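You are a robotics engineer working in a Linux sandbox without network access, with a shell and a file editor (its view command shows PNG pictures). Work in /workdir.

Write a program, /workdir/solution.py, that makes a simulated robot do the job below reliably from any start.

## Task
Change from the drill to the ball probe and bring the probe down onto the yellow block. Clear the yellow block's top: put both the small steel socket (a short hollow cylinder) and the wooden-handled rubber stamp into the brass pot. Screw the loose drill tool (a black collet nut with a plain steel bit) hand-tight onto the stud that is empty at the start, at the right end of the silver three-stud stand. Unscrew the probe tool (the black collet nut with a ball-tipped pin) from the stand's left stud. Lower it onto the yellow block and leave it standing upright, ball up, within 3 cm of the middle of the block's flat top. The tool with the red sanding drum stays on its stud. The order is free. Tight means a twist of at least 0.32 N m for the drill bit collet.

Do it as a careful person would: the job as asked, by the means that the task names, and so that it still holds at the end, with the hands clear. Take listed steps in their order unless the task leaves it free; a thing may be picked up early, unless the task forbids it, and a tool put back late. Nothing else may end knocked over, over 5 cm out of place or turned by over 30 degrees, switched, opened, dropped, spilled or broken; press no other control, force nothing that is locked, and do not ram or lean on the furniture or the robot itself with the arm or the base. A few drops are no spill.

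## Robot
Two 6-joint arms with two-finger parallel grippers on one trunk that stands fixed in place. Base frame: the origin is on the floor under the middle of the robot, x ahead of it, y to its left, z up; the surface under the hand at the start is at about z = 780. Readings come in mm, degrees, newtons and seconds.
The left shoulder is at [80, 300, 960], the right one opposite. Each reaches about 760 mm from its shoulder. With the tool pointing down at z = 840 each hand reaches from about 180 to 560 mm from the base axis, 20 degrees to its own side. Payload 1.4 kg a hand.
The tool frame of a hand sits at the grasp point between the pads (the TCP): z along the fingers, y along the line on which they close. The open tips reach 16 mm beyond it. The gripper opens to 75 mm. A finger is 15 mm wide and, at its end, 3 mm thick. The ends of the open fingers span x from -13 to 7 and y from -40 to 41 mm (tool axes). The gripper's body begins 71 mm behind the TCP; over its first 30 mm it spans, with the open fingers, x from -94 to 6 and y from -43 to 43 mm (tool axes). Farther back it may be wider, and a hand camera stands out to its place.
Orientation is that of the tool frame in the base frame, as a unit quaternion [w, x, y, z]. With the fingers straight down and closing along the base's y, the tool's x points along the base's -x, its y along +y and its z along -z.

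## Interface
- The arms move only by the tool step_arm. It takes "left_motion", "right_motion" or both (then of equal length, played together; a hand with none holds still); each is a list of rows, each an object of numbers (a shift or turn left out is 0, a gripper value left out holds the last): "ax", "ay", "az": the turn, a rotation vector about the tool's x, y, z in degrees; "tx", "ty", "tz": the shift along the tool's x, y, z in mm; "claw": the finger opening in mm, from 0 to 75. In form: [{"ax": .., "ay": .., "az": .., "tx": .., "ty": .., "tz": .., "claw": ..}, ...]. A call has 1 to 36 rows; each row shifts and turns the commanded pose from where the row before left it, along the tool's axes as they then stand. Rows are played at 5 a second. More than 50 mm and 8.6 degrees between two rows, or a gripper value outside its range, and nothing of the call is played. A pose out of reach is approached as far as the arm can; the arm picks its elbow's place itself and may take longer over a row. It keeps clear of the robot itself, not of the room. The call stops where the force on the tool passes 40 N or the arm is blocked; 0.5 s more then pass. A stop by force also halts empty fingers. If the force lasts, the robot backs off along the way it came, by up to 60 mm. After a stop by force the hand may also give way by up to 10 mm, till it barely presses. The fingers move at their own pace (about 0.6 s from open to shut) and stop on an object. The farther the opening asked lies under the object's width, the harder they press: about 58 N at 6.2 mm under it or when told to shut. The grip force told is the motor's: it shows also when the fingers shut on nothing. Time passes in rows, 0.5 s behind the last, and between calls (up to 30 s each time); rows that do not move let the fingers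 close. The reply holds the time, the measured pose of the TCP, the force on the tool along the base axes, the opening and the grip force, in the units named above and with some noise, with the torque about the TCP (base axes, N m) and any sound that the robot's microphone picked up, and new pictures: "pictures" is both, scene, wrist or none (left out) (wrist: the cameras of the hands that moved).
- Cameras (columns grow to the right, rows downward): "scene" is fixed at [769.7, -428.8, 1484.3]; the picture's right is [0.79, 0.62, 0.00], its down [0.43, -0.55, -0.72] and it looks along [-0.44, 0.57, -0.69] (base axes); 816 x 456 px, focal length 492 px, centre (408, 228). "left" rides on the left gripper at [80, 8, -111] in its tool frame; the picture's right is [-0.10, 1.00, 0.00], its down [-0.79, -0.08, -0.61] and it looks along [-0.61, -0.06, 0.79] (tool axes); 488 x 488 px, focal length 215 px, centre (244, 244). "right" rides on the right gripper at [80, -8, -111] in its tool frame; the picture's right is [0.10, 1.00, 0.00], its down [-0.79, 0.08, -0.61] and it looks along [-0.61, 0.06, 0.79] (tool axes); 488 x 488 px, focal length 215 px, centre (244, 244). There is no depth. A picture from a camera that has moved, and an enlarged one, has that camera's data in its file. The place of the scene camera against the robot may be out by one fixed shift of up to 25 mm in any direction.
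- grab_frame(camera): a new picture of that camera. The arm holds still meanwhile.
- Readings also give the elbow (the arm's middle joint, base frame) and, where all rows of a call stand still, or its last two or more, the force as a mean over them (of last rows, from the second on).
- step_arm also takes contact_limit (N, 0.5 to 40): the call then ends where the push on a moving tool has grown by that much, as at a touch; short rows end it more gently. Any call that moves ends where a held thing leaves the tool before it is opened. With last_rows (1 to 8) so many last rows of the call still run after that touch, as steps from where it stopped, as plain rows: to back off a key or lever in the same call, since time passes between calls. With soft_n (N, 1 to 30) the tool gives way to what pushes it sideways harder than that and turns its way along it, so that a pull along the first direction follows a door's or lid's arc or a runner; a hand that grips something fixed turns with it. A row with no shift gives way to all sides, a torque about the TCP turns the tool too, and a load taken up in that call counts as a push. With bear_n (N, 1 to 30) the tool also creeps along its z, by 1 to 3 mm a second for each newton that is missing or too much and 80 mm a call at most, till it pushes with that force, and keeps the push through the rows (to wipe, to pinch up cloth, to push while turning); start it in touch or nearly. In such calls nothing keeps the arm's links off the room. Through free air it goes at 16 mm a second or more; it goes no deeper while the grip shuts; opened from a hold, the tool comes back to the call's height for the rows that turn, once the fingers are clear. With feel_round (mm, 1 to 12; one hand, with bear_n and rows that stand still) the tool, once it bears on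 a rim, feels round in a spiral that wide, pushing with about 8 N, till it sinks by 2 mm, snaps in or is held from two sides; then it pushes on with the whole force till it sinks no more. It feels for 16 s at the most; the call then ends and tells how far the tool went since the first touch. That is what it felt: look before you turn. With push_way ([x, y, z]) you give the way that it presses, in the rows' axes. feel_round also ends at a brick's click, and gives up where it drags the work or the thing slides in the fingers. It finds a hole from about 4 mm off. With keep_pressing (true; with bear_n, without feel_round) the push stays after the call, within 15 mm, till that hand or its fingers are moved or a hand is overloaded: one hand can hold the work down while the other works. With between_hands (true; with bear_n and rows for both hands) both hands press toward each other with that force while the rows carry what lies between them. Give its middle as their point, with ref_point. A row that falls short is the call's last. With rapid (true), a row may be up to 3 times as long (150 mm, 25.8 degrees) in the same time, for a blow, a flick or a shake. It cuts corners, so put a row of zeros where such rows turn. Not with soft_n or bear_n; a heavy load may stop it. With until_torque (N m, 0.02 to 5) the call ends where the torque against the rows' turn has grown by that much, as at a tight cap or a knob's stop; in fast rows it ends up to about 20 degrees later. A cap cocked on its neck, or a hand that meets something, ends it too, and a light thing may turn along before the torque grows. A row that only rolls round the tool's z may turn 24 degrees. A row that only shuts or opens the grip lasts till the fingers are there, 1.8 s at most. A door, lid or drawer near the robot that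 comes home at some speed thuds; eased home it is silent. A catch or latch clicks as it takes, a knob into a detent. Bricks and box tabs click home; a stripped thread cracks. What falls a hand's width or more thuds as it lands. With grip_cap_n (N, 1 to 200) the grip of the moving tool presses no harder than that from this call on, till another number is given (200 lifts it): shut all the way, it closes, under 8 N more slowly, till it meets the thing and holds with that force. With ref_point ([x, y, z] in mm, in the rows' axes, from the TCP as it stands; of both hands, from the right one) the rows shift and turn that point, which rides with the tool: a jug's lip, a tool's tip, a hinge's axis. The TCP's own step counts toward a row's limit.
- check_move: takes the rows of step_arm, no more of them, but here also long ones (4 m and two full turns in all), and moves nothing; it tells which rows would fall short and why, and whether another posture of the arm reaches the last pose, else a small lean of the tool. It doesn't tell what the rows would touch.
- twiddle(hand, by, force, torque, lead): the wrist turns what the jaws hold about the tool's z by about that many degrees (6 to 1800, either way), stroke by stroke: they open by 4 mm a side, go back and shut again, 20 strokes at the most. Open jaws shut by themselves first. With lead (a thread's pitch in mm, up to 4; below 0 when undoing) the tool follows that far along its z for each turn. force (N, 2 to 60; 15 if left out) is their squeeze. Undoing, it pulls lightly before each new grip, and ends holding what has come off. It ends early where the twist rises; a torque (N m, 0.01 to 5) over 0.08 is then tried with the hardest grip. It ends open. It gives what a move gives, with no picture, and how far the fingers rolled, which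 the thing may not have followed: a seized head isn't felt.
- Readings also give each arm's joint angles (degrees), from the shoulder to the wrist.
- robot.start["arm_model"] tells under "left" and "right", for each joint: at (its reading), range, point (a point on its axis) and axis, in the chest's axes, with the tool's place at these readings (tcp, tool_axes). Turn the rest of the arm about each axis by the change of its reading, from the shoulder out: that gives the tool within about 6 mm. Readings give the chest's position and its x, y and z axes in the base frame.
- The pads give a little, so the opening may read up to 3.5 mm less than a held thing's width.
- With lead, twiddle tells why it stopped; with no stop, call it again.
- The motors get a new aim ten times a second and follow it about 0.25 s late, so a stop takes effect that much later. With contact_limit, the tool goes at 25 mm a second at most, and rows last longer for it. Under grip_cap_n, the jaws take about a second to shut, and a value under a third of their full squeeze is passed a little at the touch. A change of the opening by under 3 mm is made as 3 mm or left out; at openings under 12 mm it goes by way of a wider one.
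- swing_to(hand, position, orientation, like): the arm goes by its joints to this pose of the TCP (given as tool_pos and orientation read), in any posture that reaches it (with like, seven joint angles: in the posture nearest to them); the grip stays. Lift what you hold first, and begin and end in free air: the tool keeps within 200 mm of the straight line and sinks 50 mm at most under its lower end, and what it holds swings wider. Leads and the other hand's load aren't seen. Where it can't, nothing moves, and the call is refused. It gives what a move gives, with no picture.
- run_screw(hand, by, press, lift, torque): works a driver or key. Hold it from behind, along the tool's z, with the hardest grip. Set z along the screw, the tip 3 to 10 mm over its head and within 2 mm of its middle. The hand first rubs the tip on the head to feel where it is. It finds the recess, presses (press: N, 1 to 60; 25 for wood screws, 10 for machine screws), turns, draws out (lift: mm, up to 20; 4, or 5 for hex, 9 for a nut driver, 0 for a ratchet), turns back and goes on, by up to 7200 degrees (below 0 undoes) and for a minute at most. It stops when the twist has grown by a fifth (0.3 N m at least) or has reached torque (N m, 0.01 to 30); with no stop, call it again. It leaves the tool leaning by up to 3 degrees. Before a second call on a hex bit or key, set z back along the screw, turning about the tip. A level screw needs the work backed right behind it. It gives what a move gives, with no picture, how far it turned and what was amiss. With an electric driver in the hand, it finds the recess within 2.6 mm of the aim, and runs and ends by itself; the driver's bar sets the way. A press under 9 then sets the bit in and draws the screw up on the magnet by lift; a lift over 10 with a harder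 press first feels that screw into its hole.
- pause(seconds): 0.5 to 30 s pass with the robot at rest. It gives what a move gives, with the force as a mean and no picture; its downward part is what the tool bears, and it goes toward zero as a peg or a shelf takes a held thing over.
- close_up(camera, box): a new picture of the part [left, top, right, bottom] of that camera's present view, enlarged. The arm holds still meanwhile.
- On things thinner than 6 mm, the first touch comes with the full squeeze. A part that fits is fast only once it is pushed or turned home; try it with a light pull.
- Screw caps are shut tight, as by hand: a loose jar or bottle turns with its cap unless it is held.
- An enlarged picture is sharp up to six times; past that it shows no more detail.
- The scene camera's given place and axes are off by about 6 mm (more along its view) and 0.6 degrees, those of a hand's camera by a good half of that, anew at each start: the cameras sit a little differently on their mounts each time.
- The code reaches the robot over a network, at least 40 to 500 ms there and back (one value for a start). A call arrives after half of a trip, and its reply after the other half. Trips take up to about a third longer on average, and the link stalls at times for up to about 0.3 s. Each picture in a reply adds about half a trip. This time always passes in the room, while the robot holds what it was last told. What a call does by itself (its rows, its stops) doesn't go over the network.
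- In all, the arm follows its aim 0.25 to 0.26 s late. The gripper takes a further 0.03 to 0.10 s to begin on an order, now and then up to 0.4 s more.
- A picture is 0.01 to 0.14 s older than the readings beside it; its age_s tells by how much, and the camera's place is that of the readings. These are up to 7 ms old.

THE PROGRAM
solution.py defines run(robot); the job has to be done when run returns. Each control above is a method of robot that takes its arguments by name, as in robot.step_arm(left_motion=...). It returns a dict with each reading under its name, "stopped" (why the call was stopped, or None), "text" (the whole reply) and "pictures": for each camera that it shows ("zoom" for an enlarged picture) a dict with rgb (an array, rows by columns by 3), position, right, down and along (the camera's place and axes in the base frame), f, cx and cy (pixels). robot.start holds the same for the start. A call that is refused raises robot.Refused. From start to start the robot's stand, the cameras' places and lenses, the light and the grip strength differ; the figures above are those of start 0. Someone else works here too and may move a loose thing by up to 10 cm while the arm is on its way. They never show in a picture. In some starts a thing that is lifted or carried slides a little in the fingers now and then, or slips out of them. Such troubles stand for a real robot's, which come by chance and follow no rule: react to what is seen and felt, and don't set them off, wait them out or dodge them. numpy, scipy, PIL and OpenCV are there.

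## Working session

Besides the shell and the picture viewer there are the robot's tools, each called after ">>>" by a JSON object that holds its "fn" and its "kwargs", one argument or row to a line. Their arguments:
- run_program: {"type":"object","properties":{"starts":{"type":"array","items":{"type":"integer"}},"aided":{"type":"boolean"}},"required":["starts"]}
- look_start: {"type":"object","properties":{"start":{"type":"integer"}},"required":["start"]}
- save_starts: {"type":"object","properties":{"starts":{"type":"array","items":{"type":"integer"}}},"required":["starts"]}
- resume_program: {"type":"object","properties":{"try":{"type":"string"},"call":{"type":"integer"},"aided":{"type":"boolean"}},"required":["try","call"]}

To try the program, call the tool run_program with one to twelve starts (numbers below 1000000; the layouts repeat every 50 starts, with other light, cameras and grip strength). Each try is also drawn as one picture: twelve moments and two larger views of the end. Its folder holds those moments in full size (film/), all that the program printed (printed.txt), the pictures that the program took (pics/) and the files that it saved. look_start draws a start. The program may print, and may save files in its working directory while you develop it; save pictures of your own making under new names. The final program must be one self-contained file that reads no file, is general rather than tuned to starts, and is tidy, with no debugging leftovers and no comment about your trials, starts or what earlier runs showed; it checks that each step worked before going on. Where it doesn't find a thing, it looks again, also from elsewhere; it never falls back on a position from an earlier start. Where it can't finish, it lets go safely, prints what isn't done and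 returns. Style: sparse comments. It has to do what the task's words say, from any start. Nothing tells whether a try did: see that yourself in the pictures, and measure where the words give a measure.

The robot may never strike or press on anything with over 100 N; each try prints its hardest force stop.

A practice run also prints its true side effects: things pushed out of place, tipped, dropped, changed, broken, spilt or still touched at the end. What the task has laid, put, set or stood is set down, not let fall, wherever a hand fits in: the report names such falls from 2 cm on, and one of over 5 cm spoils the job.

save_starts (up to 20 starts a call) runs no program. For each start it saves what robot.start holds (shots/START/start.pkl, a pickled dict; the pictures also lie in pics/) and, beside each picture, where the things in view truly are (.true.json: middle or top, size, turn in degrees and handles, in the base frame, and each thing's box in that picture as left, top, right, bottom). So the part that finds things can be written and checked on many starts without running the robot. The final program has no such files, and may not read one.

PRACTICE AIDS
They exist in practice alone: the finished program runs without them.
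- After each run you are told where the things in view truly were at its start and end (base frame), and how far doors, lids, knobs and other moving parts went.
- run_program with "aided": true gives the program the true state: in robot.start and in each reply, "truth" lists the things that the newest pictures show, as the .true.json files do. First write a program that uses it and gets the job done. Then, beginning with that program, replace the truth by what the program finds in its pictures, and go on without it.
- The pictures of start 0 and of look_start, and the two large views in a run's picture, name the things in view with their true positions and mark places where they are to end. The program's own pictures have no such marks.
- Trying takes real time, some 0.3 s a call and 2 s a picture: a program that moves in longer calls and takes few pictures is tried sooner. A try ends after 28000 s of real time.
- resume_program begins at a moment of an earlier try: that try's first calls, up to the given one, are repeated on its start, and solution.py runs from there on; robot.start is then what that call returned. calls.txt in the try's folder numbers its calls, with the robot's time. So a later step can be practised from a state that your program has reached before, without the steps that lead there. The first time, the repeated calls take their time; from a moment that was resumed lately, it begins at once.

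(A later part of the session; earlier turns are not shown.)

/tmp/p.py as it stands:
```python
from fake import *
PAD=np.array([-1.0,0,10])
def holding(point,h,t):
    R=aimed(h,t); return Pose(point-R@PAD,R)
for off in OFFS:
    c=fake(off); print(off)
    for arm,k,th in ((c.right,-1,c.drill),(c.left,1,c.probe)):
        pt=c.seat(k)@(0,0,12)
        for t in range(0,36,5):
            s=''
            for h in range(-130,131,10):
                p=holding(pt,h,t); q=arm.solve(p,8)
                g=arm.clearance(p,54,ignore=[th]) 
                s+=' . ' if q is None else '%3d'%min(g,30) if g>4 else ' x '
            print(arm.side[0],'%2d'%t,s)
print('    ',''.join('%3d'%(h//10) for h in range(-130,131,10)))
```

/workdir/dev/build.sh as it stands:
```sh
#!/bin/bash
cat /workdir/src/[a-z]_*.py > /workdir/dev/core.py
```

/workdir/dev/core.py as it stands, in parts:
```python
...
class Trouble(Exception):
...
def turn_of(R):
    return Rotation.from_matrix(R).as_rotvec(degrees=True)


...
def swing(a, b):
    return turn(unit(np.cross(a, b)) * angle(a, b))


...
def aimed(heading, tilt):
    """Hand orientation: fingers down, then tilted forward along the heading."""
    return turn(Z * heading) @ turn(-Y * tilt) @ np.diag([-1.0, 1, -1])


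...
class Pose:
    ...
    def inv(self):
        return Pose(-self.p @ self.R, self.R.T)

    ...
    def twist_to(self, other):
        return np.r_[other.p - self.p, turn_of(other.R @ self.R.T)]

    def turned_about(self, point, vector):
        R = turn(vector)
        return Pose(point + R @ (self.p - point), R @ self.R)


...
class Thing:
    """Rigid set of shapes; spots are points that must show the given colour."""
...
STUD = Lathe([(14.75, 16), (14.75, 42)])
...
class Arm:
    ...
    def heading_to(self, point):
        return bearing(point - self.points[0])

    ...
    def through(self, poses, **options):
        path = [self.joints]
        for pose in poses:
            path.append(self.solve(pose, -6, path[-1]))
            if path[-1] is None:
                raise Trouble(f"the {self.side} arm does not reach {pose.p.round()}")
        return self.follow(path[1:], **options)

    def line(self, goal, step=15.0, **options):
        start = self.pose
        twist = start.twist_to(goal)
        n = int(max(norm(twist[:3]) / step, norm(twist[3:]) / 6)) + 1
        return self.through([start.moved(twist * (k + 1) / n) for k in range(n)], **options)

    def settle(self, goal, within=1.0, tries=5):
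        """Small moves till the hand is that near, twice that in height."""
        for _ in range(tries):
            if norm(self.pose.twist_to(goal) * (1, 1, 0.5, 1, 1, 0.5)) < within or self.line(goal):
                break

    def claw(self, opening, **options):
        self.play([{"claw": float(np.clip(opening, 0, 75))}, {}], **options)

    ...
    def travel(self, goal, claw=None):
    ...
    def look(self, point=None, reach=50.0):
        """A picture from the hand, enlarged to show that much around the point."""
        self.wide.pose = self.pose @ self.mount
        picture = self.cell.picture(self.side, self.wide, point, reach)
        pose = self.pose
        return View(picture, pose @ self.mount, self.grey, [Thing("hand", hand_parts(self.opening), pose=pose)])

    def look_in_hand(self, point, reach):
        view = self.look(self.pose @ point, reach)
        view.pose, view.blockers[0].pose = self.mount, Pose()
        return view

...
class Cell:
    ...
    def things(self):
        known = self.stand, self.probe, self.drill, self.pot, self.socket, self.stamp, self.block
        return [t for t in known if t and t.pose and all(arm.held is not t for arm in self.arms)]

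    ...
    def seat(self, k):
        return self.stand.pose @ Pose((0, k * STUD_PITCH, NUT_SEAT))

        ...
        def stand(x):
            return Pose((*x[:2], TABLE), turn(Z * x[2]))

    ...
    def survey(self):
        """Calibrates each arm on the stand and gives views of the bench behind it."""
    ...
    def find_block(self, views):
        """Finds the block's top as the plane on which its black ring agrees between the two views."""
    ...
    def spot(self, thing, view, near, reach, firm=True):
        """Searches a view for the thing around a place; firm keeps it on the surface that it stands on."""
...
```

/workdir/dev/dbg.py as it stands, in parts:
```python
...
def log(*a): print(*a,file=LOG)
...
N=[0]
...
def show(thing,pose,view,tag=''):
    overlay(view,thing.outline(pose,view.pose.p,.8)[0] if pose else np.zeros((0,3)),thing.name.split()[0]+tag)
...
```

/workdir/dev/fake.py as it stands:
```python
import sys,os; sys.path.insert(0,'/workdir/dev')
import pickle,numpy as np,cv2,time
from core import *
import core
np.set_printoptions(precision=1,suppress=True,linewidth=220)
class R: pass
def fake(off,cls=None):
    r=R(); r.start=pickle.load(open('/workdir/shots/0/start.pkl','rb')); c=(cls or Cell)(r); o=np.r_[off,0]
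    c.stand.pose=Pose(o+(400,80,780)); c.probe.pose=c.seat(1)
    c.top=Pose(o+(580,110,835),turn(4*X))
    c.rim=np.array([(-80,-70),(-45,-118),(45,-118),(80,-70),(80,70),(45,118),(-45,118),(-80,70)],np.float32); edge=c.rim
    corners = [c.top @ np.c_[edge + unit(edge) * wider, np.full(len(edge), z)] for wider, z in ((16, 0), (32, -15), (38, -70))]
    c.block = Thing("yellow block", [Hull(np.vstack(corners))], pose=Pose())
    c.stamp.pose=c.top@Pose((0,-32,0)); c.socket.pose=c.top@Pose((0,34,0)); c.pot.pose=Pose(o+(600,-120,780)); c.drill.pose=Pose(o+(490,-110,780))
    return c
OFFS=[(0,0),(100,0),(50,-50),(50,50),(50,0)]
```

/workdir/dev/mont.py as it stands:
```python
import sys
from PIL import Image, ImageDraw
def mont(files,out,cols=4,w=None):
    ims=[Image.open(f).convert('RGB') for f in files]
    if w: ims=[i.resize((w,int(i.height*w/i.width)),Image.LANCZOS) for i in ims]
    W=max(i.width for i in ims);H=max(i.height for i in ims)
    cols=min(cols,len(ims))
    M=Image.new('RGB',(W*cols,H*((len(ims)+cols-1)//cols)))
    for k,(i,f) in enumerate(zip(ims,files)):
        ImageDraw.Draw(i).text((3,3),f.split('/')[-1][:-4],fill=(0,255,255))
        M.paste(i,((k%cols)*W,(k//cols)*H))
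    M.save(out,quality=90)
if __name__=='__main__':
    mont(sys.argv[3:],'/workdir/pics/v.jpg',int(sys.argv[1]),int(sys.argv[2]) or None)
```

```bash
cd /workdir/dev; echo $PYTHONPATH; cp /tmp/p.py p.py; python3 p.py
```

```text
(0, 0)
r  0  .  .  .  .  .  .  12 12 12 12 12 12 12 12 12 12 12 11 x  x  x  x   9 x  x  x  x 
r  5  .  .  .  .  .  .  12 12 12 12 12 12 12 12 12 12 12 12  4 x  x   4 12  4 x  x   4
r 10  .  .  .  .  .  .  12 12 12 12 12 12 12 12 12 12 12 12  7 x   6 11 12 11  6 x   7
r 15  .  .  .  .  .  .  12 12 12 12 12 12 12 12 12 12 12 12 12 11 12 12 12 12 12 11 12
r 20  .  .  .  .  .  .  12 12 12 12 12 12 12 12 12 12 12 12 12 12 12 12 12 12 12 12 12
r 25  .  .  .  .  .  .  .  12 12 11 11 12 12 12 12 12 12 12 12 12 12 12 12 12 12 12 12
r 30  .  .  .  .  .  .  .  12  9  5 10 12 12 12 12 12 12 12 12 12 12 12 12 12 12 12 12
r 35  .  .  .  .  .  .  .   8 x  x  10 12 12 12 12 12 12 12 12 12 12 12 12 12 12 12 12
l  0  x  x  x  x   9 x  x  x  x  11 12 12 12 12 12 12 12 12 12 12 12 12 12 12 .  .  . 
l  5   4 x  x   4 12  4 x  x   4 12 12 12 12 12 12 12 12 12 12 12 12 12 12 .  .  .  . 
l 10   7 x   6 11 12 11  6 x   7 12 12 12 12 12 12 12 12 12 12 12 12 12 12 .  .  .  . 
l 15  12 11 12 12 12 12 12 11 12 12 12 12 12 12 12 12 12 12 12 12 12 12 12 .  .  .  . 
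l 20  12 12 12 12 12 12 12 12 12 12 12 12 12 12 12 12 12 12 12 12 12 12 12 .  .  .  . 
l 25  12 12 12 12 12 12 12 12 12 12 12 12 12 12 12 12 11 11 12 12 12 12 .  .  .  .  . 
l 30  .  12 12 12 12 12 12 12 12 12 12 12 12 12 12 12 10  5  9 12 12 12 .  .  .  .  . 
l 35  .  12 12 12 12 12 12 12 12 12 12 12 12 12 12 12 10 x  x   8 12 12 .  .  .  .  . 
(100, 0)
r  0  .  .  .  .  .  12 12 .  .  .  .  .  .  .  .  .  .  .  .  .  .  .  .  .  .  .  . 
r  5  .  .  .  .  .  .  .  .  .  .  .  .  .  .  .  .  .  .  .  .  .  .  .  .  .  .  . 
r 10  .  .  .  .  .  .  .  .  .  .  .  .  .  .  .  .  .  .  .  .  .  .  .  .  .  .  . 
r 15  .  .  .  .  .  .  .  .  .  .  12 12 12 12 12 12 12 12 12 11 12 12 12 .  .  .  . 
r 20  .  .  .  .  .  .  .  .  .  12 12 12 12 12 12 12 12 12 12 12 12 12 12 12 12 .  . 
r 25  .  .  .  .  .  .  .  .  .  11 11 12 12 12 12 12 12 12 12 12 12 12 12 12 12 .  . 
r 30  .  .  .  .  .  .  .  .  .   5 10 12 12 12 12 12 12 12 12 12 12 12 12 12 12 .  . 
r 35  .  .  .  .  .  .  .  .  .  x  10 12 12 12 12 12 12 12 12 12 12 12 12 12 12 .  . 
l  0  x  x  x  x   9 x  x  x  x  11 12 12 12 12 12 12 12 12 12 12 12 12 12 12 .  .  . 
l  5   4 x  x   4 12  4 x  x   4 12 12 12 12 12 12 12 12 12 12 12 12 12 12 12 .  .  . 
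l 10   7 x   6 11 12 11  6 x   7 12 12 12 12 12 12 12 12 12 12 12 12 12 12 .  .  .  . 
l 15  12 11 12 12 12 12 12 11 12 12 12 12 12 12 12 12 12 12 12 12 12 12 12 .  .  .  . 
l 20  .  12 12 12 12 12 12 12 12 12 12 12 12 12 12 12 12 12 12 12 12 12 12 .  .  .  . 
l 25  .  12 12 12 12 12 12 12 12 12 12 12 12 12 12 12 11 11 12 12 12 12 12 .  .  .  . 
l 30  .  12 12 12 12 12 12 12 12 12 12 12 12 12 12 12 10  5  9 12 12 12 .  .  .  .  . 
l 35  .  12 12 12 12 12 12 12 12 12 12 12 12 12 12 12 10 x  x   8 12 12 .  .  .  .  . 
(50, -50)
r  0  .  .  .  .  .  12 12 12 12 12 12 12 12 12 12 12 12 11 x  x  x  x   9 x  x  x  x 
r  5  .  .  .  .  .  12 12 12 12 12 12 12 12 12 12 12 12 12  4 x  x   4 12  4 x  x   4
r 10  .  .  .  .  .  12 12 12 12 12 12 12 12 12 12 12 12 12  7 x   6 11 12 11  6 x   7
r 15  .  .  .  .  .  12 12 12 12 12 12 12 12 12 12 12 12 12 12 11 12 12 12 12 12 11 12
r 20  .  .  .  .  .  12 12 12 12 12 12 12 12 12 12 12 12 12 12 12 12 12 12 12 12 12 12
r 25  .  .  .  .  .  .  12 12 12 11 11 12 12 12 12 12 12 12 12 12 12 12 12 12 12 12 12
r 30  .  .  .  .  .  .  12 12  9  5 10 12 12 12 12 12 12 12 12 12 12 12 12 12 12 12 12
r 35  .  .  .  .  .  .  12  8 x  x  10 12 12 12 12 12 12 12 12 12 12 12 12 12 12 12 12
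l  0  x  x  x  x   9 x  x  x  x  11 12 12 12 12 12 12 12 12 12 12 12 12 12 .  .  .  . 
l  5   4 x  x   4 12  4 x  x   4 12 12 12 12 12 12 12 12 12 12 12 12 12 12 .  .  .  . 
l 10   7 x   6 11 12 11  6 x   7 12 12 12 12 12 12 12 12 12 12 12 12 12 12 .  .  .  . 
l 15  12 11 12 12 12 12 12 11 12 12 12 12 12 12 12 12 12 12 12 12 12 12 .  .  .  .  . 
l 20  12 12 12 12 12 12 12 12 12 12 12 12 12 12 12 12 12 12 12 12 12 12 .  .  .  .  . 
l 25  12 12 12 12 12 12 12 12 12 12 12 12 12 12 12 12 11 11 12 12 12 12 .  .  .  .  . 
l 30  12 12 12 12 12 12 12 12 12 12 12 12 12 12 12 12 10  5  9 12 12 12 .  .  .  .  . 
l 35  .  12 12 12 12 12 12 12 12 12 12 12 12 12 12 12 10 x  x   8 12 .  .  .  .  .  . 
(50, 50)
r  0  .  .  .  .  .  .  12 12 .  .  .  .  .  .  .  .  .  .  .  .  .  .  .  .  .  .  . 
r  5  .  .  .  .  .  .  12 12 .  .  .  .  .  .  .  .  .  .  .  .  .  .  .  .  .  .  . 
r 10  .  .  .  .  .  .  .  .  .  .  .  12 12 12 12 12 12 12  7 x   6 11 12 11  6 .  . 
r 15  .  .  .  .  .  .  .  .  .  12 12 12 12 12 12 12 12 12 12 11 12 12 12 12 12 11 . 
r 20  .  .  .  .  .  .  .  .  .  12 12 12 12 12 12 12 12 12 12 12 12 12 12 12 12 12 . 
r 25  .  .  .  .  .  .  .  .  .  11 11 12 12 12 12 12 12 12 12 12 12 12 12 12 12 12 . 
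r 30  .  .  .  .  .  .  .  .  .   5 10 12 12 12 12 12 12 12 12 12 12 12 12 12 12 12 . 
r 35  .  .  .  .  .  .  .  .  .  x  10 12 12 12 12 12 12 12 12 12 12 12 12 12 12 12 . 
l  0  x  x  x  x   9 x  x  x  x  11 12 12 12 12 12 12 12 12 12 12 12 12 12 12 .  .  . 
l  5   4 x  x   4 12  4 x  x   4 12 12 12 12 12 12 12 12 12 12 12 12 12 12 12 .  .  . 
l 10  .  x   6 11 12 11  6 x   7 12 12 12 12 12 12 12 12 12 12 12 12 12 12 12 .  .  . 
l 15  .  11 12 12 12 12 12 11 12 12 12 12 12 12 12 12 12 12 12 12 12 12 12 12 .  .  . 
l 20  .  12 12 12 12 12 12 12 12 12 12 12 12 12 12 12 12 12 12 12 12 12 12 .  .  .  . 
l 25  .  12 12 12 12 12 12 12 12 12 12 12 12 12 12 12 11 11 12 12 12 12 12 .  .  .  . 
l 30  .  .  12 12 12 12 12 12 12 12 12 12 12 12 12 12 10  5  9 12 12 12 12 .  .  .  . 
l 35  .  .  12 12 12 12 12 12 12 12 12 12 12 12 12 12 10 x  x   8 12 12 11 .  .  .  . 
(50, 0)
r  0  .  .  .  .  .  12 12 12 12 12 12 12 12 .  .  .  .  .  .  .  .  .   9 x  x  x  x 
r  5  .  .  .  .  .  12 12 12 12 12 12 12 12 12 12 12 12 12  4 x  x   4 12  4 x  x   4
r 10  .  .  .  .  .  .  12 12 12 12 12 12 12 12 12 12 12 12  7 x   6 11 12 11  6 x   7
r 15  .  .  .  .  .  .  12 12 12 12 12 12 12 12 12 12 12 12 12 11 12 12 12 12 12 11 12
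r 20  .  .  .  .  .  .  12 12 12 12 12 12 12 12 12 12 12 12 12 12 12 12 12 12 12 12 12
r 25  .  .  .  .  .  .  .  12 12 11 11 12 12 12 12 12 12 12 12 12 12 12 12 12 12 12 12
r 30  .  .  .  .  .  .  .  12  9  5 10 12 12 12 12 12 12 12 12 12 12 12 12 12 12 12 12
r 35  .  .  .  .  .  .  .  .  x  x  10 12 12 12 12 12 12 12 12 12 12 12 12 12 12 12 12
l  0  x  x  x  x   9 x  x  x  x  11 12 12 12 12 12 12 12 12 12 12 12 12 12 12 .  .  . 
l  5   4 x  x   4 12  4 x  x   4 12 12 12 12 12 12 12 12 12 12 12 12 12 12 12 .  .  . 
l 10   7 x   6 11 12 11  6 x   7 12 12 12 12 12 12 12 12 12 12 12 12 12 12 .  .  .  . 
l 15  12 11 12 12 12 12 12 11 12 12 12 12 12 12 12 12 12 12 12 12 12 12 12 .  .  .  . 
l 20  12 12 12 12 12 12 12 12 12 12 12 12 12 12 12 12 12 12 12 12 12 12 12 .  .  .  . 
l 25  .  12 12 12 12 12 12 12 12 12 12 12 12 12 12 12 11 11 12 12 12 12 12 .  .  .  . 
l 30  .  12 12 12 12 12 12 12 12 12 12 12 12 12 12 12 10  5  9 12 12 12 .  .  .  .  . 
l 35  .  12 12 12 12 12 12 12 12 12 12 12 12 12 12 12 10 x  x   8 12 12 .  .  .  .  . 
     -13-12-11-10 -9 -8 -7 -6 -5 -4 -3 -2 -1  0  1  2  3  4  5  6  7  8  9 10 11 12 13
```

```bash
cd /workdir; cat > src/e_job.py <<'E'


# ---------------------------------------------------------------- the job

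PAD = np.array([-1.0, 0, 10])
SEEN = 0.55


def holding(pose, height, heading, tilt):
    """Hand pose with the pads at that height of an upright thing."""
    R = swing(Z, pose.axis) @ aimed(heading, tilt)
    return Pose(pose @ (height * Z) - R @ PAD, R)


class Job(Cell):
    def take_stock(self):
        views = self.survey()
        if not self.find_block(views):
            raise Trouble("the yellow block was not found")
        for thing, near, reach in ((self.stamp, self.top.p, 140), (self.socket, self.top.p, 140),
                                   (self.pot, self.stand.pose.p, 400), (self.drill, self.stand.pose.p, 350)):
            pose, share = max((self.spot(thing, view, near, reach) for view in views), key=lambda item: item[1])
            thing.pose = pose if share > SEEN else None

    def sight(self, arm, thing, reach):
        """Looks at a thing from where the hand is and updates its pose."""
        view = arm.look(thing.pose @ thing.centre, thing.size + reach)
        pose, share = self.spot(thing, view, thing.pose.p, reach, firm=False)
        if share > SEEN:
            thing.pose = pose
        return share > SEEN

    def check_grip(self, arm):
        """Measures how the held thing sits in the fingers."""
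        thing = arm.held
        view = arm.look_in_hand(arm.grip @ thing.centre, thing.size + 10)
        pose, share, _ = fit(thing, arm.grip, [view], [4, 1, 4, 1.5, 6, 1.5], reaches=(5, 4, 3, 2, 1.2, 0.8))
        if share > SEEN:
            arm.grip = pose
        return share > SEEN
E
dev/build.sh; cat >> dev/dbg.py <<'E'
_fit=core.fit
def fit(thing,pose,views,*a,**k):
    r=_fit(thing,pose,views,*a,**k)
    if sys._getframe(1).f_code.co_name not in ('detect',):
        show(thing,r[0],views[0],'fit'); log(f'   fit[{N[0]}] {thing.name}',r[0].p,turn_of(r[0].R),'moved',pose.twist_to(r[0]),'share %.2f'%r[1])
    return r
core.fit=fit
def tr(robot,name):
    t=robot.truth[name]; return {k:t[k] for k in t if k in('centre','yaw','tilt','foot_top_z')}
E
cat > solution.py <<'E'
import sys; sys.path.insert(0,'/workdir/dev')
from dbg import *
@wrap_run
def run(robot):
    c=Job(robot); c.take_stock(); a=c.right; d=c.drill
    for t in c.things(): log(t.name,t.pose.p,turn_of(t.pose.R))
    h=a.heading_to(d.pose.p)
    a.travel(holding(d.pose,13,h,20)+85*Z)
    c.sight(a,d,25)
    a.line(holding(d.pose,13,h,20)+30*Z); a.settle(holding(d.pose,13,h,20)+25*Z)
    c.sight(a,d,8)
    g=holding(d.pose,13,h,20); a.line(g,6); a.settle(g); log('miss',a.pose.twist_to(g))
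    c.sight(a,d,5)
    a.claw(0); a.held,a.grip=d,a.pose.inv@d.pose
    a.line(a.pose+25*Z,8); c.check_grip(a); log(tr(robot,'drill bit collet'))
    h0=a.heading_to(c.seat(-1).p)+50
    def over(z,h):
        R=aimed(h,20); R=swing(R@a.grip.axis,Z)@R
        return Pose(c.seat(-1)@(0,0,z)-R@a.grip.p,R)
    a.travel(over(30,h0)); a.settle(over(22,h0)); c.check_grip(a)
    stud=Thing('stud',[STUD],pose=c.stand.pose@Pose(-85*Y))
    d.pose=a.pose@a.grip
    v=a.look(stud.pose@stud.centre,40)
    p,sh,_=fit(stud,stud.pose,[v],[5,5,2,.01,.01,.01],[d])
    c.stand.pose=c.stand.pose+(p.p-stud.pose.p)
    a.settle(over(14,h0),0.7); log('miss',a.pose.twist_to(over(14,h0))); a.look(stud.pose@(0,0,45),40); log(tr(robot,'drill bit collet'),tr(robot,'right collet stud'))
    def rel(): return c.seat(-1).inv@(a.pose@a.grip.p)
    for i in range(8):
        a.line(a.pose+-3*Z); log('rel',rel())
    a.look(stud.pose@(0,0,45),40); log(tr(robot,'drill bit collet'))
    pickle.dump({k:v for k,v in c.__dict__.items() if k!='robot'},open('state.pkl','wb')) if 0 else None
    for s in range(3):
        for i in range(4):
            p0=a.pose; piv=p0@a.grip.p
            a.through([p0.turned_about(piv,-Z*7.5*k) for k in range(1,5)]); log('rel',rel())
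        a.look(stud.pose@(0,0,45),40); log(tr(robot,'drill bit collet'))
        a.claw(54); z=rel()[2]; log('rel',rel())
        a.through([over(z,h0-120+7.5*k) for k in range(1,17)]); a.settle(over(z,h0)); log('rel',rel())
        a.look(stud.pose@(0,0,45),40); log(tr(robot,'drill bit collet'))
        a.claw(0); log('rel',rel())
        a.line(a.pose+-5*Z)
E
```

```text
(no output)
```

>>> {"fn": "run_program", "kwargs": {
  "starts": [0],
  "aided": true
}}

```text
start 0: the program ran to its end; ended at 159 s after 96 calls; force stops 0; side effects: drill collet is still touched; picture: runs/009_start0/film.png
truly, at the start (base frame, mm): socket middle [580.0, 144.0, 852.0], turned -90.0 degrees; brass oil pot middle [600.0, -120.0, 820.0], turned -90.0 degrees; rubber stamp middle [580.0, 78.0, 872.0], turned -90.0 degrees; right collet stud middle [400.0, -5.0, 809.0], turned -90.0 degrees; left collet stud middle [400.0, 165.0, 809.0], turned -90.0 degrees; ball probe collet middle [400.0, 165.0, 853.0], turned -90.0 degrees; yellow block top top [580.0, 110.0, 835.0], turned 0.0 degrees; sanding block middle [380.0, 480.0, 795.0], turned -80.0 degrees; sanding drum collet middle [400.0, 80.0, 853.0], turned -90.0 degrees; drill bit collet middle [490.0, -110.0, 817.0], turned -90.0 degrees; small yellow block middle [578.0, 110.0, 813.0], turned 0.0 degrees; sponge middle [380.0, 630.0, 796.0]; index card middle [510.0, 640.0, 781.0], turned -95.0 degrees; molded cover middle [680.0, 570.0, 797.0], turned -86.0 degrees; scrap tin middle [800.0, 350.0, 818.0], turned -90.0 degrees
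truly, at the end (base frame, mm): socket middle [580.0, 144.0, 852.0], turned -90.0 degrees; brass oil pot middle [600.0, -120.0, 820.0], turned -90.0 degrees; rubber stamp middle [580.0, 78.0, 872.0], turned -90.0 degrees; right collet stud middle [400.0, -5.0, 809.0], turned -90.0 degrees; left collet stud middle [400.0, 165.0, 809.0], turned -90.0 degrees; ball probe collet middle [400.0, 165.0, 853.0], turned -90.0 degrees; yellow block top top [580.0, 110.0, 835.0], turned 0.0 degrees; drill bit collet middle [400.0, -5.0, 857.0], turned -19.0 degrees; sanding drum collet middle [400.0, 80.0, 853.0], turned -90.0 degrees; small yellow block middle [578.0, 110.0, 813.0], turned 0.0 degrees; sanding block middle [380.0, 480.0, 795.0], turned -80.0 degrees; sponge middle [380.0, 630.0, 796.0]; index card middle [510.0, 640.0, 781.0], turned -95.0 degrees
```

```bash
cd /workdir/runs/009_start0; tail -n +28 log.txt | cut -c1-230; python3 ../../dev/mont.py 4 360 $(ls fit*.jpg | tail -n 6) $(ls pics/*.png | tail -n 8 | head -6)
```

```text
#20 t=38.0 step_arm r n=15   p=[280.4, -358.6, 976.0] F=[3.3, -0.1, 2.0] M=[-0.04, -0.03, -0.04] w=75.0 g=0.1
   detect[7] stamp [599.3  87.1 830.1] [4.7 1.3 1.2] share 0.89 0.5s
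   detect[8] stamp [686.1  52.2 780. ] [ 0.1  0.  66.6] share 0.59 0.4s
   detect[9] stamp [598.1  88.5 830.1] [  -1.9    5.7 -179.6] share 0.92 0.6s
   detect[10] stamp [704.9 142.3 780. ] [-0.5 -0.2 65.8] share 0.47 0.3s
   detect[11] socket [595.1 153.1 835.2] [ 4.5  0.5 -0. ] share 0.73 0.3s
   detect[12] socket [709.   84.8 780. ] [ 0.2  0.1 -0. ] share 0.76 0.2s
   detect[13] socket [594.  150.7 835.2] [4.2 0.3 0. ] share 0.77 0.3s
   detect[14] socket [707.2 129.9 780. ] [0.1 0.1 0. ] share 0.62 0.3s
   detect[15] brass pot [ 617.2 -111.3  780. ] [-1.1 -1.1  0. ] share 0.84 0.4s
   detect[16] brass pot [477.8 -13.5 780. ] [-0.4  0.1 -0. ] share 0.21 0.4s
   detect[17] drill tool share 0.00 0.1s
   detect[18] drill tool [ 506.4 -102.3  779.9] [ 0.2  0.1 -0. ] share 0.89 0.3s
   detect[19] drill tool [680.1 218.8 839.2] [ 4.4  0.5 -0. ] share 0.29 0.2s
   detect[20] drill tool share 0.00 0.3s
stand [414.   84.6 780. ] [0.  0.  0.8]
probe tool [412.9 169.6 816. ] [0.  0.  0.8]
drill tool [ 506.4 -102.3  779.9] [ 0.2  0.1 -0. ]
brass pot [ 617.2 -111.3  780. ] [-1.1 -1.1  0. ]
socket [594.  150.7 835.2] [4.2 0.3 0. ]
stamp [598.1  88.5 830.1] [  -1.9    5.7 -179.6]
yellow block [0. 0. 0.] [0. 0. 0.]
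#21 t=47.2 step_arm r n=12   p=[485.2, -115.5, 877.6] F=[-6.3, -3.7, -0.9] M=[-0.03, 0.05, -0.01] w=75.0 g=0.1
#22 close_up {'camera': 'right', 'box': [163, 96, 324, 257]}
   detect[21] drill tool [ 504.1 -103.6  781.2] [-0.3  0.4  0. ] share 0.88 0.3s
#23 t=50.1 step_arm r n=4   p=[490.3, -114.8, 829.7] F=[-6.3, -3.8, 1.4] M=[0.08, -0.01, 0.05] w=75.0 g=0.1
#24 t=51.3 step_arm r n=1   p=[488.4, -117.9, 821.7] F=[1.0, 0.1, 1.9] M=[-0.01, 0.08, -0.03] w=75.0 g=0.2
#25 t=52.5 step_arm r n=1   p=[485.6, -117.4, 818.9] F=[-0.8, 0.3, 0.6] M=[-0.02, 0.02, 0.0] w=75.0 g=0.1
#26 t=53.7 step_arm r n=1   p=[486.1, -118.8, 819.6] F=[-3.8, -1.1, -0.7] M=[0.04, -0.01, 0.0] w=75.0 g=0.0
#27 t=54.9 step_arm r n=1   p=[489.5, -115.4, 823.1] F=[1.6, -0.6, -0.5] M=[-0.03, -0.01, 0.02] w=75.0 g=0.1
#28 t=56.2 step_arm r n=1   p=[488.8, -116.7, 822.0] F=[3.7, 1.6, 0.0] M=[-0.03, 0.01, 0.0] w=75.0 g=0.0
#29 close_up {'camera': 'right', 'box': [172, 153, 321, 303]}
   detect[22] drill tool [ 505.8 -104.1  781.3] [-0.2 -0.1  0. ] share 0.92 0.2s
#30 t=59.3 step_arm r n=5   p=[486.0, -117.4, 795.4] F=[-5.4, -1.9, 2.6] M=[-0.01, 0.08, 0.02] w=75.0 g=0.0
#31 t=60.5 step_arm r n=1   p=[489.3, -118.5, 795.1] F=[-0.2, 0.3, -0.2] M=[0.04, -0.03, 0.03] w=75.0 g=0.0
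#32 t=62.0 step_arm r n=1   p=[487.5, -116.4, 794.7] F=[2.2, 0.4, -1.7] M=[-0.03, -0.05, -0.04] w=75.0 g=0.2
#33 t=63.2 step_arm r n=1   p=[487.2, -118.1, 794.8] F=[4.7, 2.7, -2.4] M=[0.01, -0.03, 0.05] w=75.0 g=0.1
#34 t=64.4 step_arm r n=1   p=[487.3, -118.6, 794.9] F=[-0.3, 0.3, -0.9] M=[0.04, 0.05, 0.0] w=75.0 g=0.1
#35 t=65.6 step_arm r n=1   p=[489.0, -118.6, 796.0] F=[-2.5, -0.1, -1.3] M=[-0.05, -0.03, -0.02] w=75.0 g=0.1
miss [-0.5  0.9 -0.1 -0.5 -0.2  0.1]
#36 close_up {'camera': 'right', 'box': [170, 188, 324, 342]}
   detect[23] drill tool [ 506.2 -104.7  780.3] [-0.1  0.3 -0. ] share 0.95 0.1s
#37 t=68.2 step_arm r n=2 [0.0]  p=[489.7, -118.2, 796.8] F=[0.7, 0.2, -0.2] M=[0.0, 0.03, -0.02] w=41.2 g=57.6
#38 t=70.0 step_arm r n=4   p=[486.6, -119.7, 814.5] F=[-1.5, -1.4, -3.0] M=[0.06, 0.0, -0.03] w=41.2 g=58.0
#39 close_up {'camera': 'right', 'box': [160, 176, 331, 347]}
   fit[24] drill tool [ 4.1 -0.1 23.3] [  32.8 -156.3   -6.2] moved [-0.8 -0.  -0.5 -0.1  0.2  0. ] share 0.94
{'centre': [487.0, -112.0, 834.0], 'yaw': -90.0, 'tilt': 1, 'foot_top_z': [797.0, 872.0]}
#40 t=75.5 step_arm r n=18   p=[406.8, -21.6, 864.6] F=[2.1, 0.7, 0.3] M=[-0.07, 0.03, -0.04] w=41.2 g=57.9
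#41 t=76.7 step_arm r n=1   p=[406.1, -19.2, 858.9] F=[3.3, 2.0, 0.5] M=[-0.11, 0.04, -0.03] w=41.2 g=57.9
#42 t=77.8 step_arm r n=1   p=[404.4, -19.9, 853.0] F=[-0.5, -1.2, 1.3] M=[-0.07, 0.0, 0.02] w=41.2 g=58.2
#43 t=79.0 step_arm r n=1   p=[405.9, -20.3, 852.7] F=[2.8, 1.9, -2.3] M=[-0.04, -0.07, -0.03] w=41.2 g=58.1
#44 t=80.3 step_arm r n=1   p=[403.6, -19.7, 853.0] F=[6.1, 3.7, -2.5] M=[-0.01, -0.03, -0.01] w=41.2 g=58.0
#45 t=81.5 step_arm r n=1   p=[405.5, -19.6, 853.8] F=[1.2, 1.4, -2.1] M=[-0.01, 0.0, 0.01] w=41.2 g=58.4
#46 close_up {'camera': 'right', 'box': [160, 178, 330, 348]}
   fit[25] drill tool [ 3.9 -0.1 23.5] [  32.8 -156.7   -6.7] moved [-0.1 -0.   0.2  0.4 -0.3 -0.1] share 0.95
#47 close_up {'camera': 'right', 'box': [195, 134, 301, 239]}
   fit[26] stud [413.5   2.3 782.2] [-0.  -0.   0.8] moved [-1.7  2.7  2.2 -0.  -0.   0. ] share 0.91
#48 t=84.4 step_arm r n=1   p=[404.3, -17.8, 853.7] F=[-1.8, -2.2, -0.6] M=[-0.04, 0.02, 0.01] w=41.2 g=57.9
#49 t=85.7 step_arm r n=1   p=[401.8, -15.9, 848.4] F=[-3.0, -2.4, -1.3] M=[-0.01, 0.02, 0.04] w=41.2 g=58.0
#50 t=86.8 step_arm r n=1   p=[403.6, -16.5, 850.1] F=[3.5, 3.6, -2.4] M=[-0.03, -0.02, -0.02] w=41.2 g=58.2
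#51 t=88.0 step_arm r n=1   p=[404.8, -17.3, 849.1] F=[1.3, 0.8, 0.5] M=[-0.05, 0.03, 0.01] w=41.2 g=58.2
#52 t=89.3 step_arm r n=1   p=[402.3, -17.0, 848.3] F=[2.9, 2.1, -0.7] M=[-0.03, 0.03, -0.01] w=41.2 g=58.0
miss [ 1.  -0.1  0.9  0.1 -0.1 -0.1]
#53 close_up {'camera': 'right', 'box': [185, 148, 300, 263]}
{'centre': [399.0, -5.0, 866.0], 'yaw': -24.0, 'tilt': 1, 'foot_top_z': [829.0, 904.0]} {'centre': [400.0, -5.0, 809.0], 'yaw': -90.0, 'tilt': 0, 'foot_top_z': [796.0, 822.0]}
#54 t=91.3 step_arm r n=1   p=[402.2, -16.6, 846.4] F=[-2.9, -3.3, 0.6] M=[-0.03, 0.04, 0.03] w=41.2 g=57.9
rel [-1.2  0.4 11.1]
#55 t=92.5 step_arm r n=1   p=[402.9, -15.9, 842.9] F=[-0.3, -0.8, 0.1] M=[-0.04, 0.05, 0.03] w=41.2 g=57.5
rel [-0.4  1.1  7.6]
#56 t=93.7 step_arm r n=1   p=[403.3, -16.7, 841.0] F=[5.2, 1.7, 1.5] M=[-0.04, 0.42, 0.0] w=41.2 g=58.4
rel [0.1 0.3 5.7]
#57 t=94.9 step_arm r n=1   p=[403.0, -16.4, 840.9] F=[3.1, 1.8, 2.6] M=[0.01, 0.29, 0.07] w=41.2 g=58.3
rel [-0.2  0.6  5.6]
#58 t=96.1 step_arm r n=1   p=[403.0, -16.4, 840.8] F=[4.1, 1.1, 4.8] M=[-0.01, 0.25, 0.1] w=41.2 g=58.0
rel [-0.2  0.7  5.5]
#59 t=97.3 step_arm r n=1   p=[403.0, -16.4, 840.6] F=[2.5, 0.0, 5.3] M=[-0.02, 0.33, 0.08] w=41.2 g=58.0
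rel [-0.2  0.7  5.4]
#60 t=98.6 step_arm r n=1   p=[403.0, -16.4, 840.6] F=[3.8, 0.7, 6.9] M=[0.0, 0.21, 0.09] w=41.2 g=57.7
rel [-0.1  0.7  5.4]
#61 t=99.8 step_arm r n=1   p=[402.8, -16.5, 840.2] F=[5.3, 1.9, 9.0] M=[-0.06, 0.27, 0.1] w=41.2 g=57.6
rel [-0.3  0.6  5. ]
#62 close_up {'camera': 'right', 'box': [184, 155, 303, 273]}
{'centre': [400.0, -5.0, 859.0], 'yaw': -24.0, 'tilt': 0, 'foot_top_z': [822.0, 896.0]}
#63 t=102.4 step_arm r n=4   p=[401.7, -16.3, 839.1] F=[3.7, 1.2, 5.2] M=[-0.09, 0.05, 0.13] w=41.2 g=58.5
rel [0.9 0.7 5. ]
#64 t=104.3 step_arm r n=4   p=[400.5, -15.5, 838.2] F=[-5.2, -5.4, 5.2] M=[0.05, -0.23, 0.07] w=41.2 g=57.9
rel [ 1.2 -0.   4.3]
#65 t=106.3 step_arm r n=4   p=[399.8, -14.1, 839.1] F=[-4.2, -6.0, 4.9] M=[-0.09, 0.05, 0.09] w=41.2 g=57.9
rel [ 0.8 -0.8  4.8]
#66 t=108.3 step_arm r n=4   p=[400.4, -13.0, 840.4] F=[-6.6, -7.8, 3.3] M=[-0.07, -0.11, 0.07] w=41.2 g=57.7
rel [ 0.3 -2.   4.9]
#67 close_up {'camera': 'right', 'box': [189, 161, 304, 276]}
{'centre': [400.0, -5.0, 858.0], 'yaw': -143.0, 'tilt': 0, 'foot_top_z': [821.0, 895.0]}
#68 t=110.7 step_arm r n=2 [54.0]  p=[401.2, -9.8, 830.4] F=[4.2, 3.1, 1.0] M=[-0.06, 0.05, -0.03] w=54.2 g=0.1
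rel [ 1.1  1.4 -5.2]
#69 t=114.9 step_arm r n=16   p=[401.1, -17.0, 826.7] F=[-5.2, -3.1, -0.5] M=[0.0, -0.08, -0.04] w=54.2 g=0.2
#70 t=116.1 step_arm r n=1   p=[403.4, -17.9, 830.0] F=[1.1, 1.0, -1.6] M=[0.05, 0.01, -0.04] w=54.2 g=0.0
rel [ 0.3 -0.7 -5.3]
#71 close_up {'camera': 'right', 'box': [183, 166, 305, 289]}
{'centre': [400.0, -5.0, 858.0], 'yaw': -143.0, 'tilt': 0, 'foot_top_z': [821.0, 895.0]}
#72 t=118.5 step_arm r n=2 [0.0]  p=[404.6, -17.7, 829.4] F=[2.7, 0.8, -0.3] M=[-0.04, 0.0, -0.07] w=40.9 g=57.5
rel [ 1.6 -0.5 -5.8]
#73 t=119.7 step_arm r n=1   p=[404.3, -17.5, 829.1] F=[0.8, 0.0, 4.3] M=[-0.01, -0.03, 0.01] w=40.9 g=57.7
#74 t=121.5 step_arm r n=4   p=[401.9, -16.1, 828.1] F=[4.1, 3.0, 2.3] M=[-0.06, -0.19, 0.12] w=40.9 g=58.1
rel [ 1.1  0.9 -6.1]
#75 t=123.3 step_arm r n=4   p=[401.1, -15.6, 827.7] F=[3.4, 1.4, 1.3] M=[-0.16, -0.07, 0.1] w=40.9 g=57.3
rel [ 1.8 -0.1 -6.2]
#76 t=125.1 step_arm r n=4   p=[400.6, -14.7, 828.3] F=[0.0, 0.1, 0.3] M=[-0.52, 0.05, 0.15] w=40.9 g=57.8
rel [ 1.5 -1.4 -6.2]
#77 t=126.9 step_arm r n=4   p=[401.2, -14.0, 829.9] F=[2.8, 3.1, 2.5] M=[-0.49, 0.26, 0.05] w=40.9 g=58.0
rel [ 1.1 -2.9 -5.7]
#78 close_up {'camera': 'right', 'box': [186, 170, 306, 291]}
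{'centre': [400.0, -5.0, 858.0], 'yaw': 98.0, 'tilt': 0, 'foot_top_z': [821.0, 895.0]}
#79 t=129.0 step_arm r n=2 [54.0]  p=[400.0, -12.2, 828.2] F=[-2.2, -2.6, 0.3] M=[-0.07, 0.0, 0.06] w=54.0 g=0.1
rel [-0.2 -1.  -7.5]
#80 t=133.2 step_arm r n=16   p=[401.9, -17.3, 825.7] F=[-6.3, -2.6, -0.1] M=[-0.01, -0.08, -0.04] w=54.0 g=0.0
#81 t=134.4 step_arm r n=1   p=[403.0, -16.3, 827.2] F=[-4.0, -2.2, -0.6] M=[0.02, 0.0, -0.06] w=54.0 g=0.1
#82 t=135.7 step_arm r n=1   p=[403.2, -17.2, 827.8] F=[-2.5, -2.1, 0.3] M=[0.02, 0.0, 0.04] w=54.0 g=0.0
rel [ 0.2  0.  -7.5]
#83 close_up {'camera': 'right', 'box': [182, 168, 306, 291]}
{'centre': [400.0, -5.0, 858.0], 'yaw': 98.0, 'tilt': 0, 'foot_top_z': [821.0, 895.0]}
#84 t=138.1 step_arm r n=2 [0.0]  p=[403.6, -17.6, 827.9] F=[-5.3, -3.6, 0.5] M=[0.1, -0.09, 0.04] w=41.2 g=58.0
rel [ 0.6 -0.5 -7.4]
#85 t=139.4 step_arm r n=1   p=[403.6, -17.6, 827.8] F=[-3.2, -2.7, 4.3] M=[0.06, 0.03, 0.08] w=41.2 g=57.6
#86 t=141.2 step_arm r n=4   p=[401.6, -16.6, 827.1] F=[5.4, 3.2, 2.7] M=[-0.18, 0.03, 0.11] w=41.2 g=57.6
rel [ 0.7  0.2 -7.3]
#87 t=143.2 step_arm r n=4   p=[400.3, -16.0, 826.2] F=[-4.0, -2.5, 1.3] M=[-0.32, -0.06, 0.15] w=41.2 g=57.0
rel [ 0.7 -0.6 -8. ]
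#88 t=145.0 step_arm r n=4   p=[400.4, -15.0, 827.0] F=[0.9, -0.1, 4.0] M=[-0.48, 0.14, 0.13] w=41.2 g=57.5
rel [ 1.2 -1.7 -7.6]
#89 t=147.1 step_arm r n=4   p=[400.8, -13.7, 828.3] F=[-7.7, -7.6, 1.7] M=[-0.07, -0.25, 0.09] w=41.2 g=57.5
rel [ 0.5 -2.6 -7.5]
#90 close_up {'camera': 'right', 'box': [186, 173, 306, 294]}
{'centre': [400.0, -5.0, 857.0], 'yaw': -21.0, 'tilt': 0, 'foot_top_z': [820.0, 894.0]}
#91 t=149.6 step_arm r n=2 [54.0]  p=[401.4, -11.1, 824.6] F=[-2.2, -2.8, 0.6] M=[-0.1, 0.02, 0.03] w=54.2 g=0.0
rel [  1.1   0.1 -11.2]
#92 t=153.8 step_arm r n=16   p=[402.5, -17.2, 822.7] F=[-1.7, -0.7, 0.4] M=[-0.07, -0.08, -0.07] w=54.2 g=0.0
#93 t=155.0 step_arm r n=1   p=[403.2, -17.3, 824.7] F=[-4.5, -3.6, -0.6] M=[0.06, 0.03, -0.02] w=54.2 g=0.1
rel [  0.2  -0.1 -10.6]
#94 close_up {'camera': 'right', 'box': [181, 171, 307, 296]}
{'centre': [400.0, -5.0, 857.0], 'yaw': -19.0, 'tilt': 0, 'foot_top_z': [820.0, 894.0]}
#95 t=158.0 step_arm r n=2 [0.0]  p=[403.5, -17.3, 824.8] F=[-1.2, -0.5, 1.7] M=[0.15, -0.22, -0.05] w=40.9 g=57.9
rel [  0.5  -0.1 -10.5]
#96 t=159.2 step_arm r n=1   p=[403.2, -17.0, 824.7] F=[3.1, 2.7, 5.6] M=[-0.04, 0.12, 0.03] w=40.9 g=58.1
```

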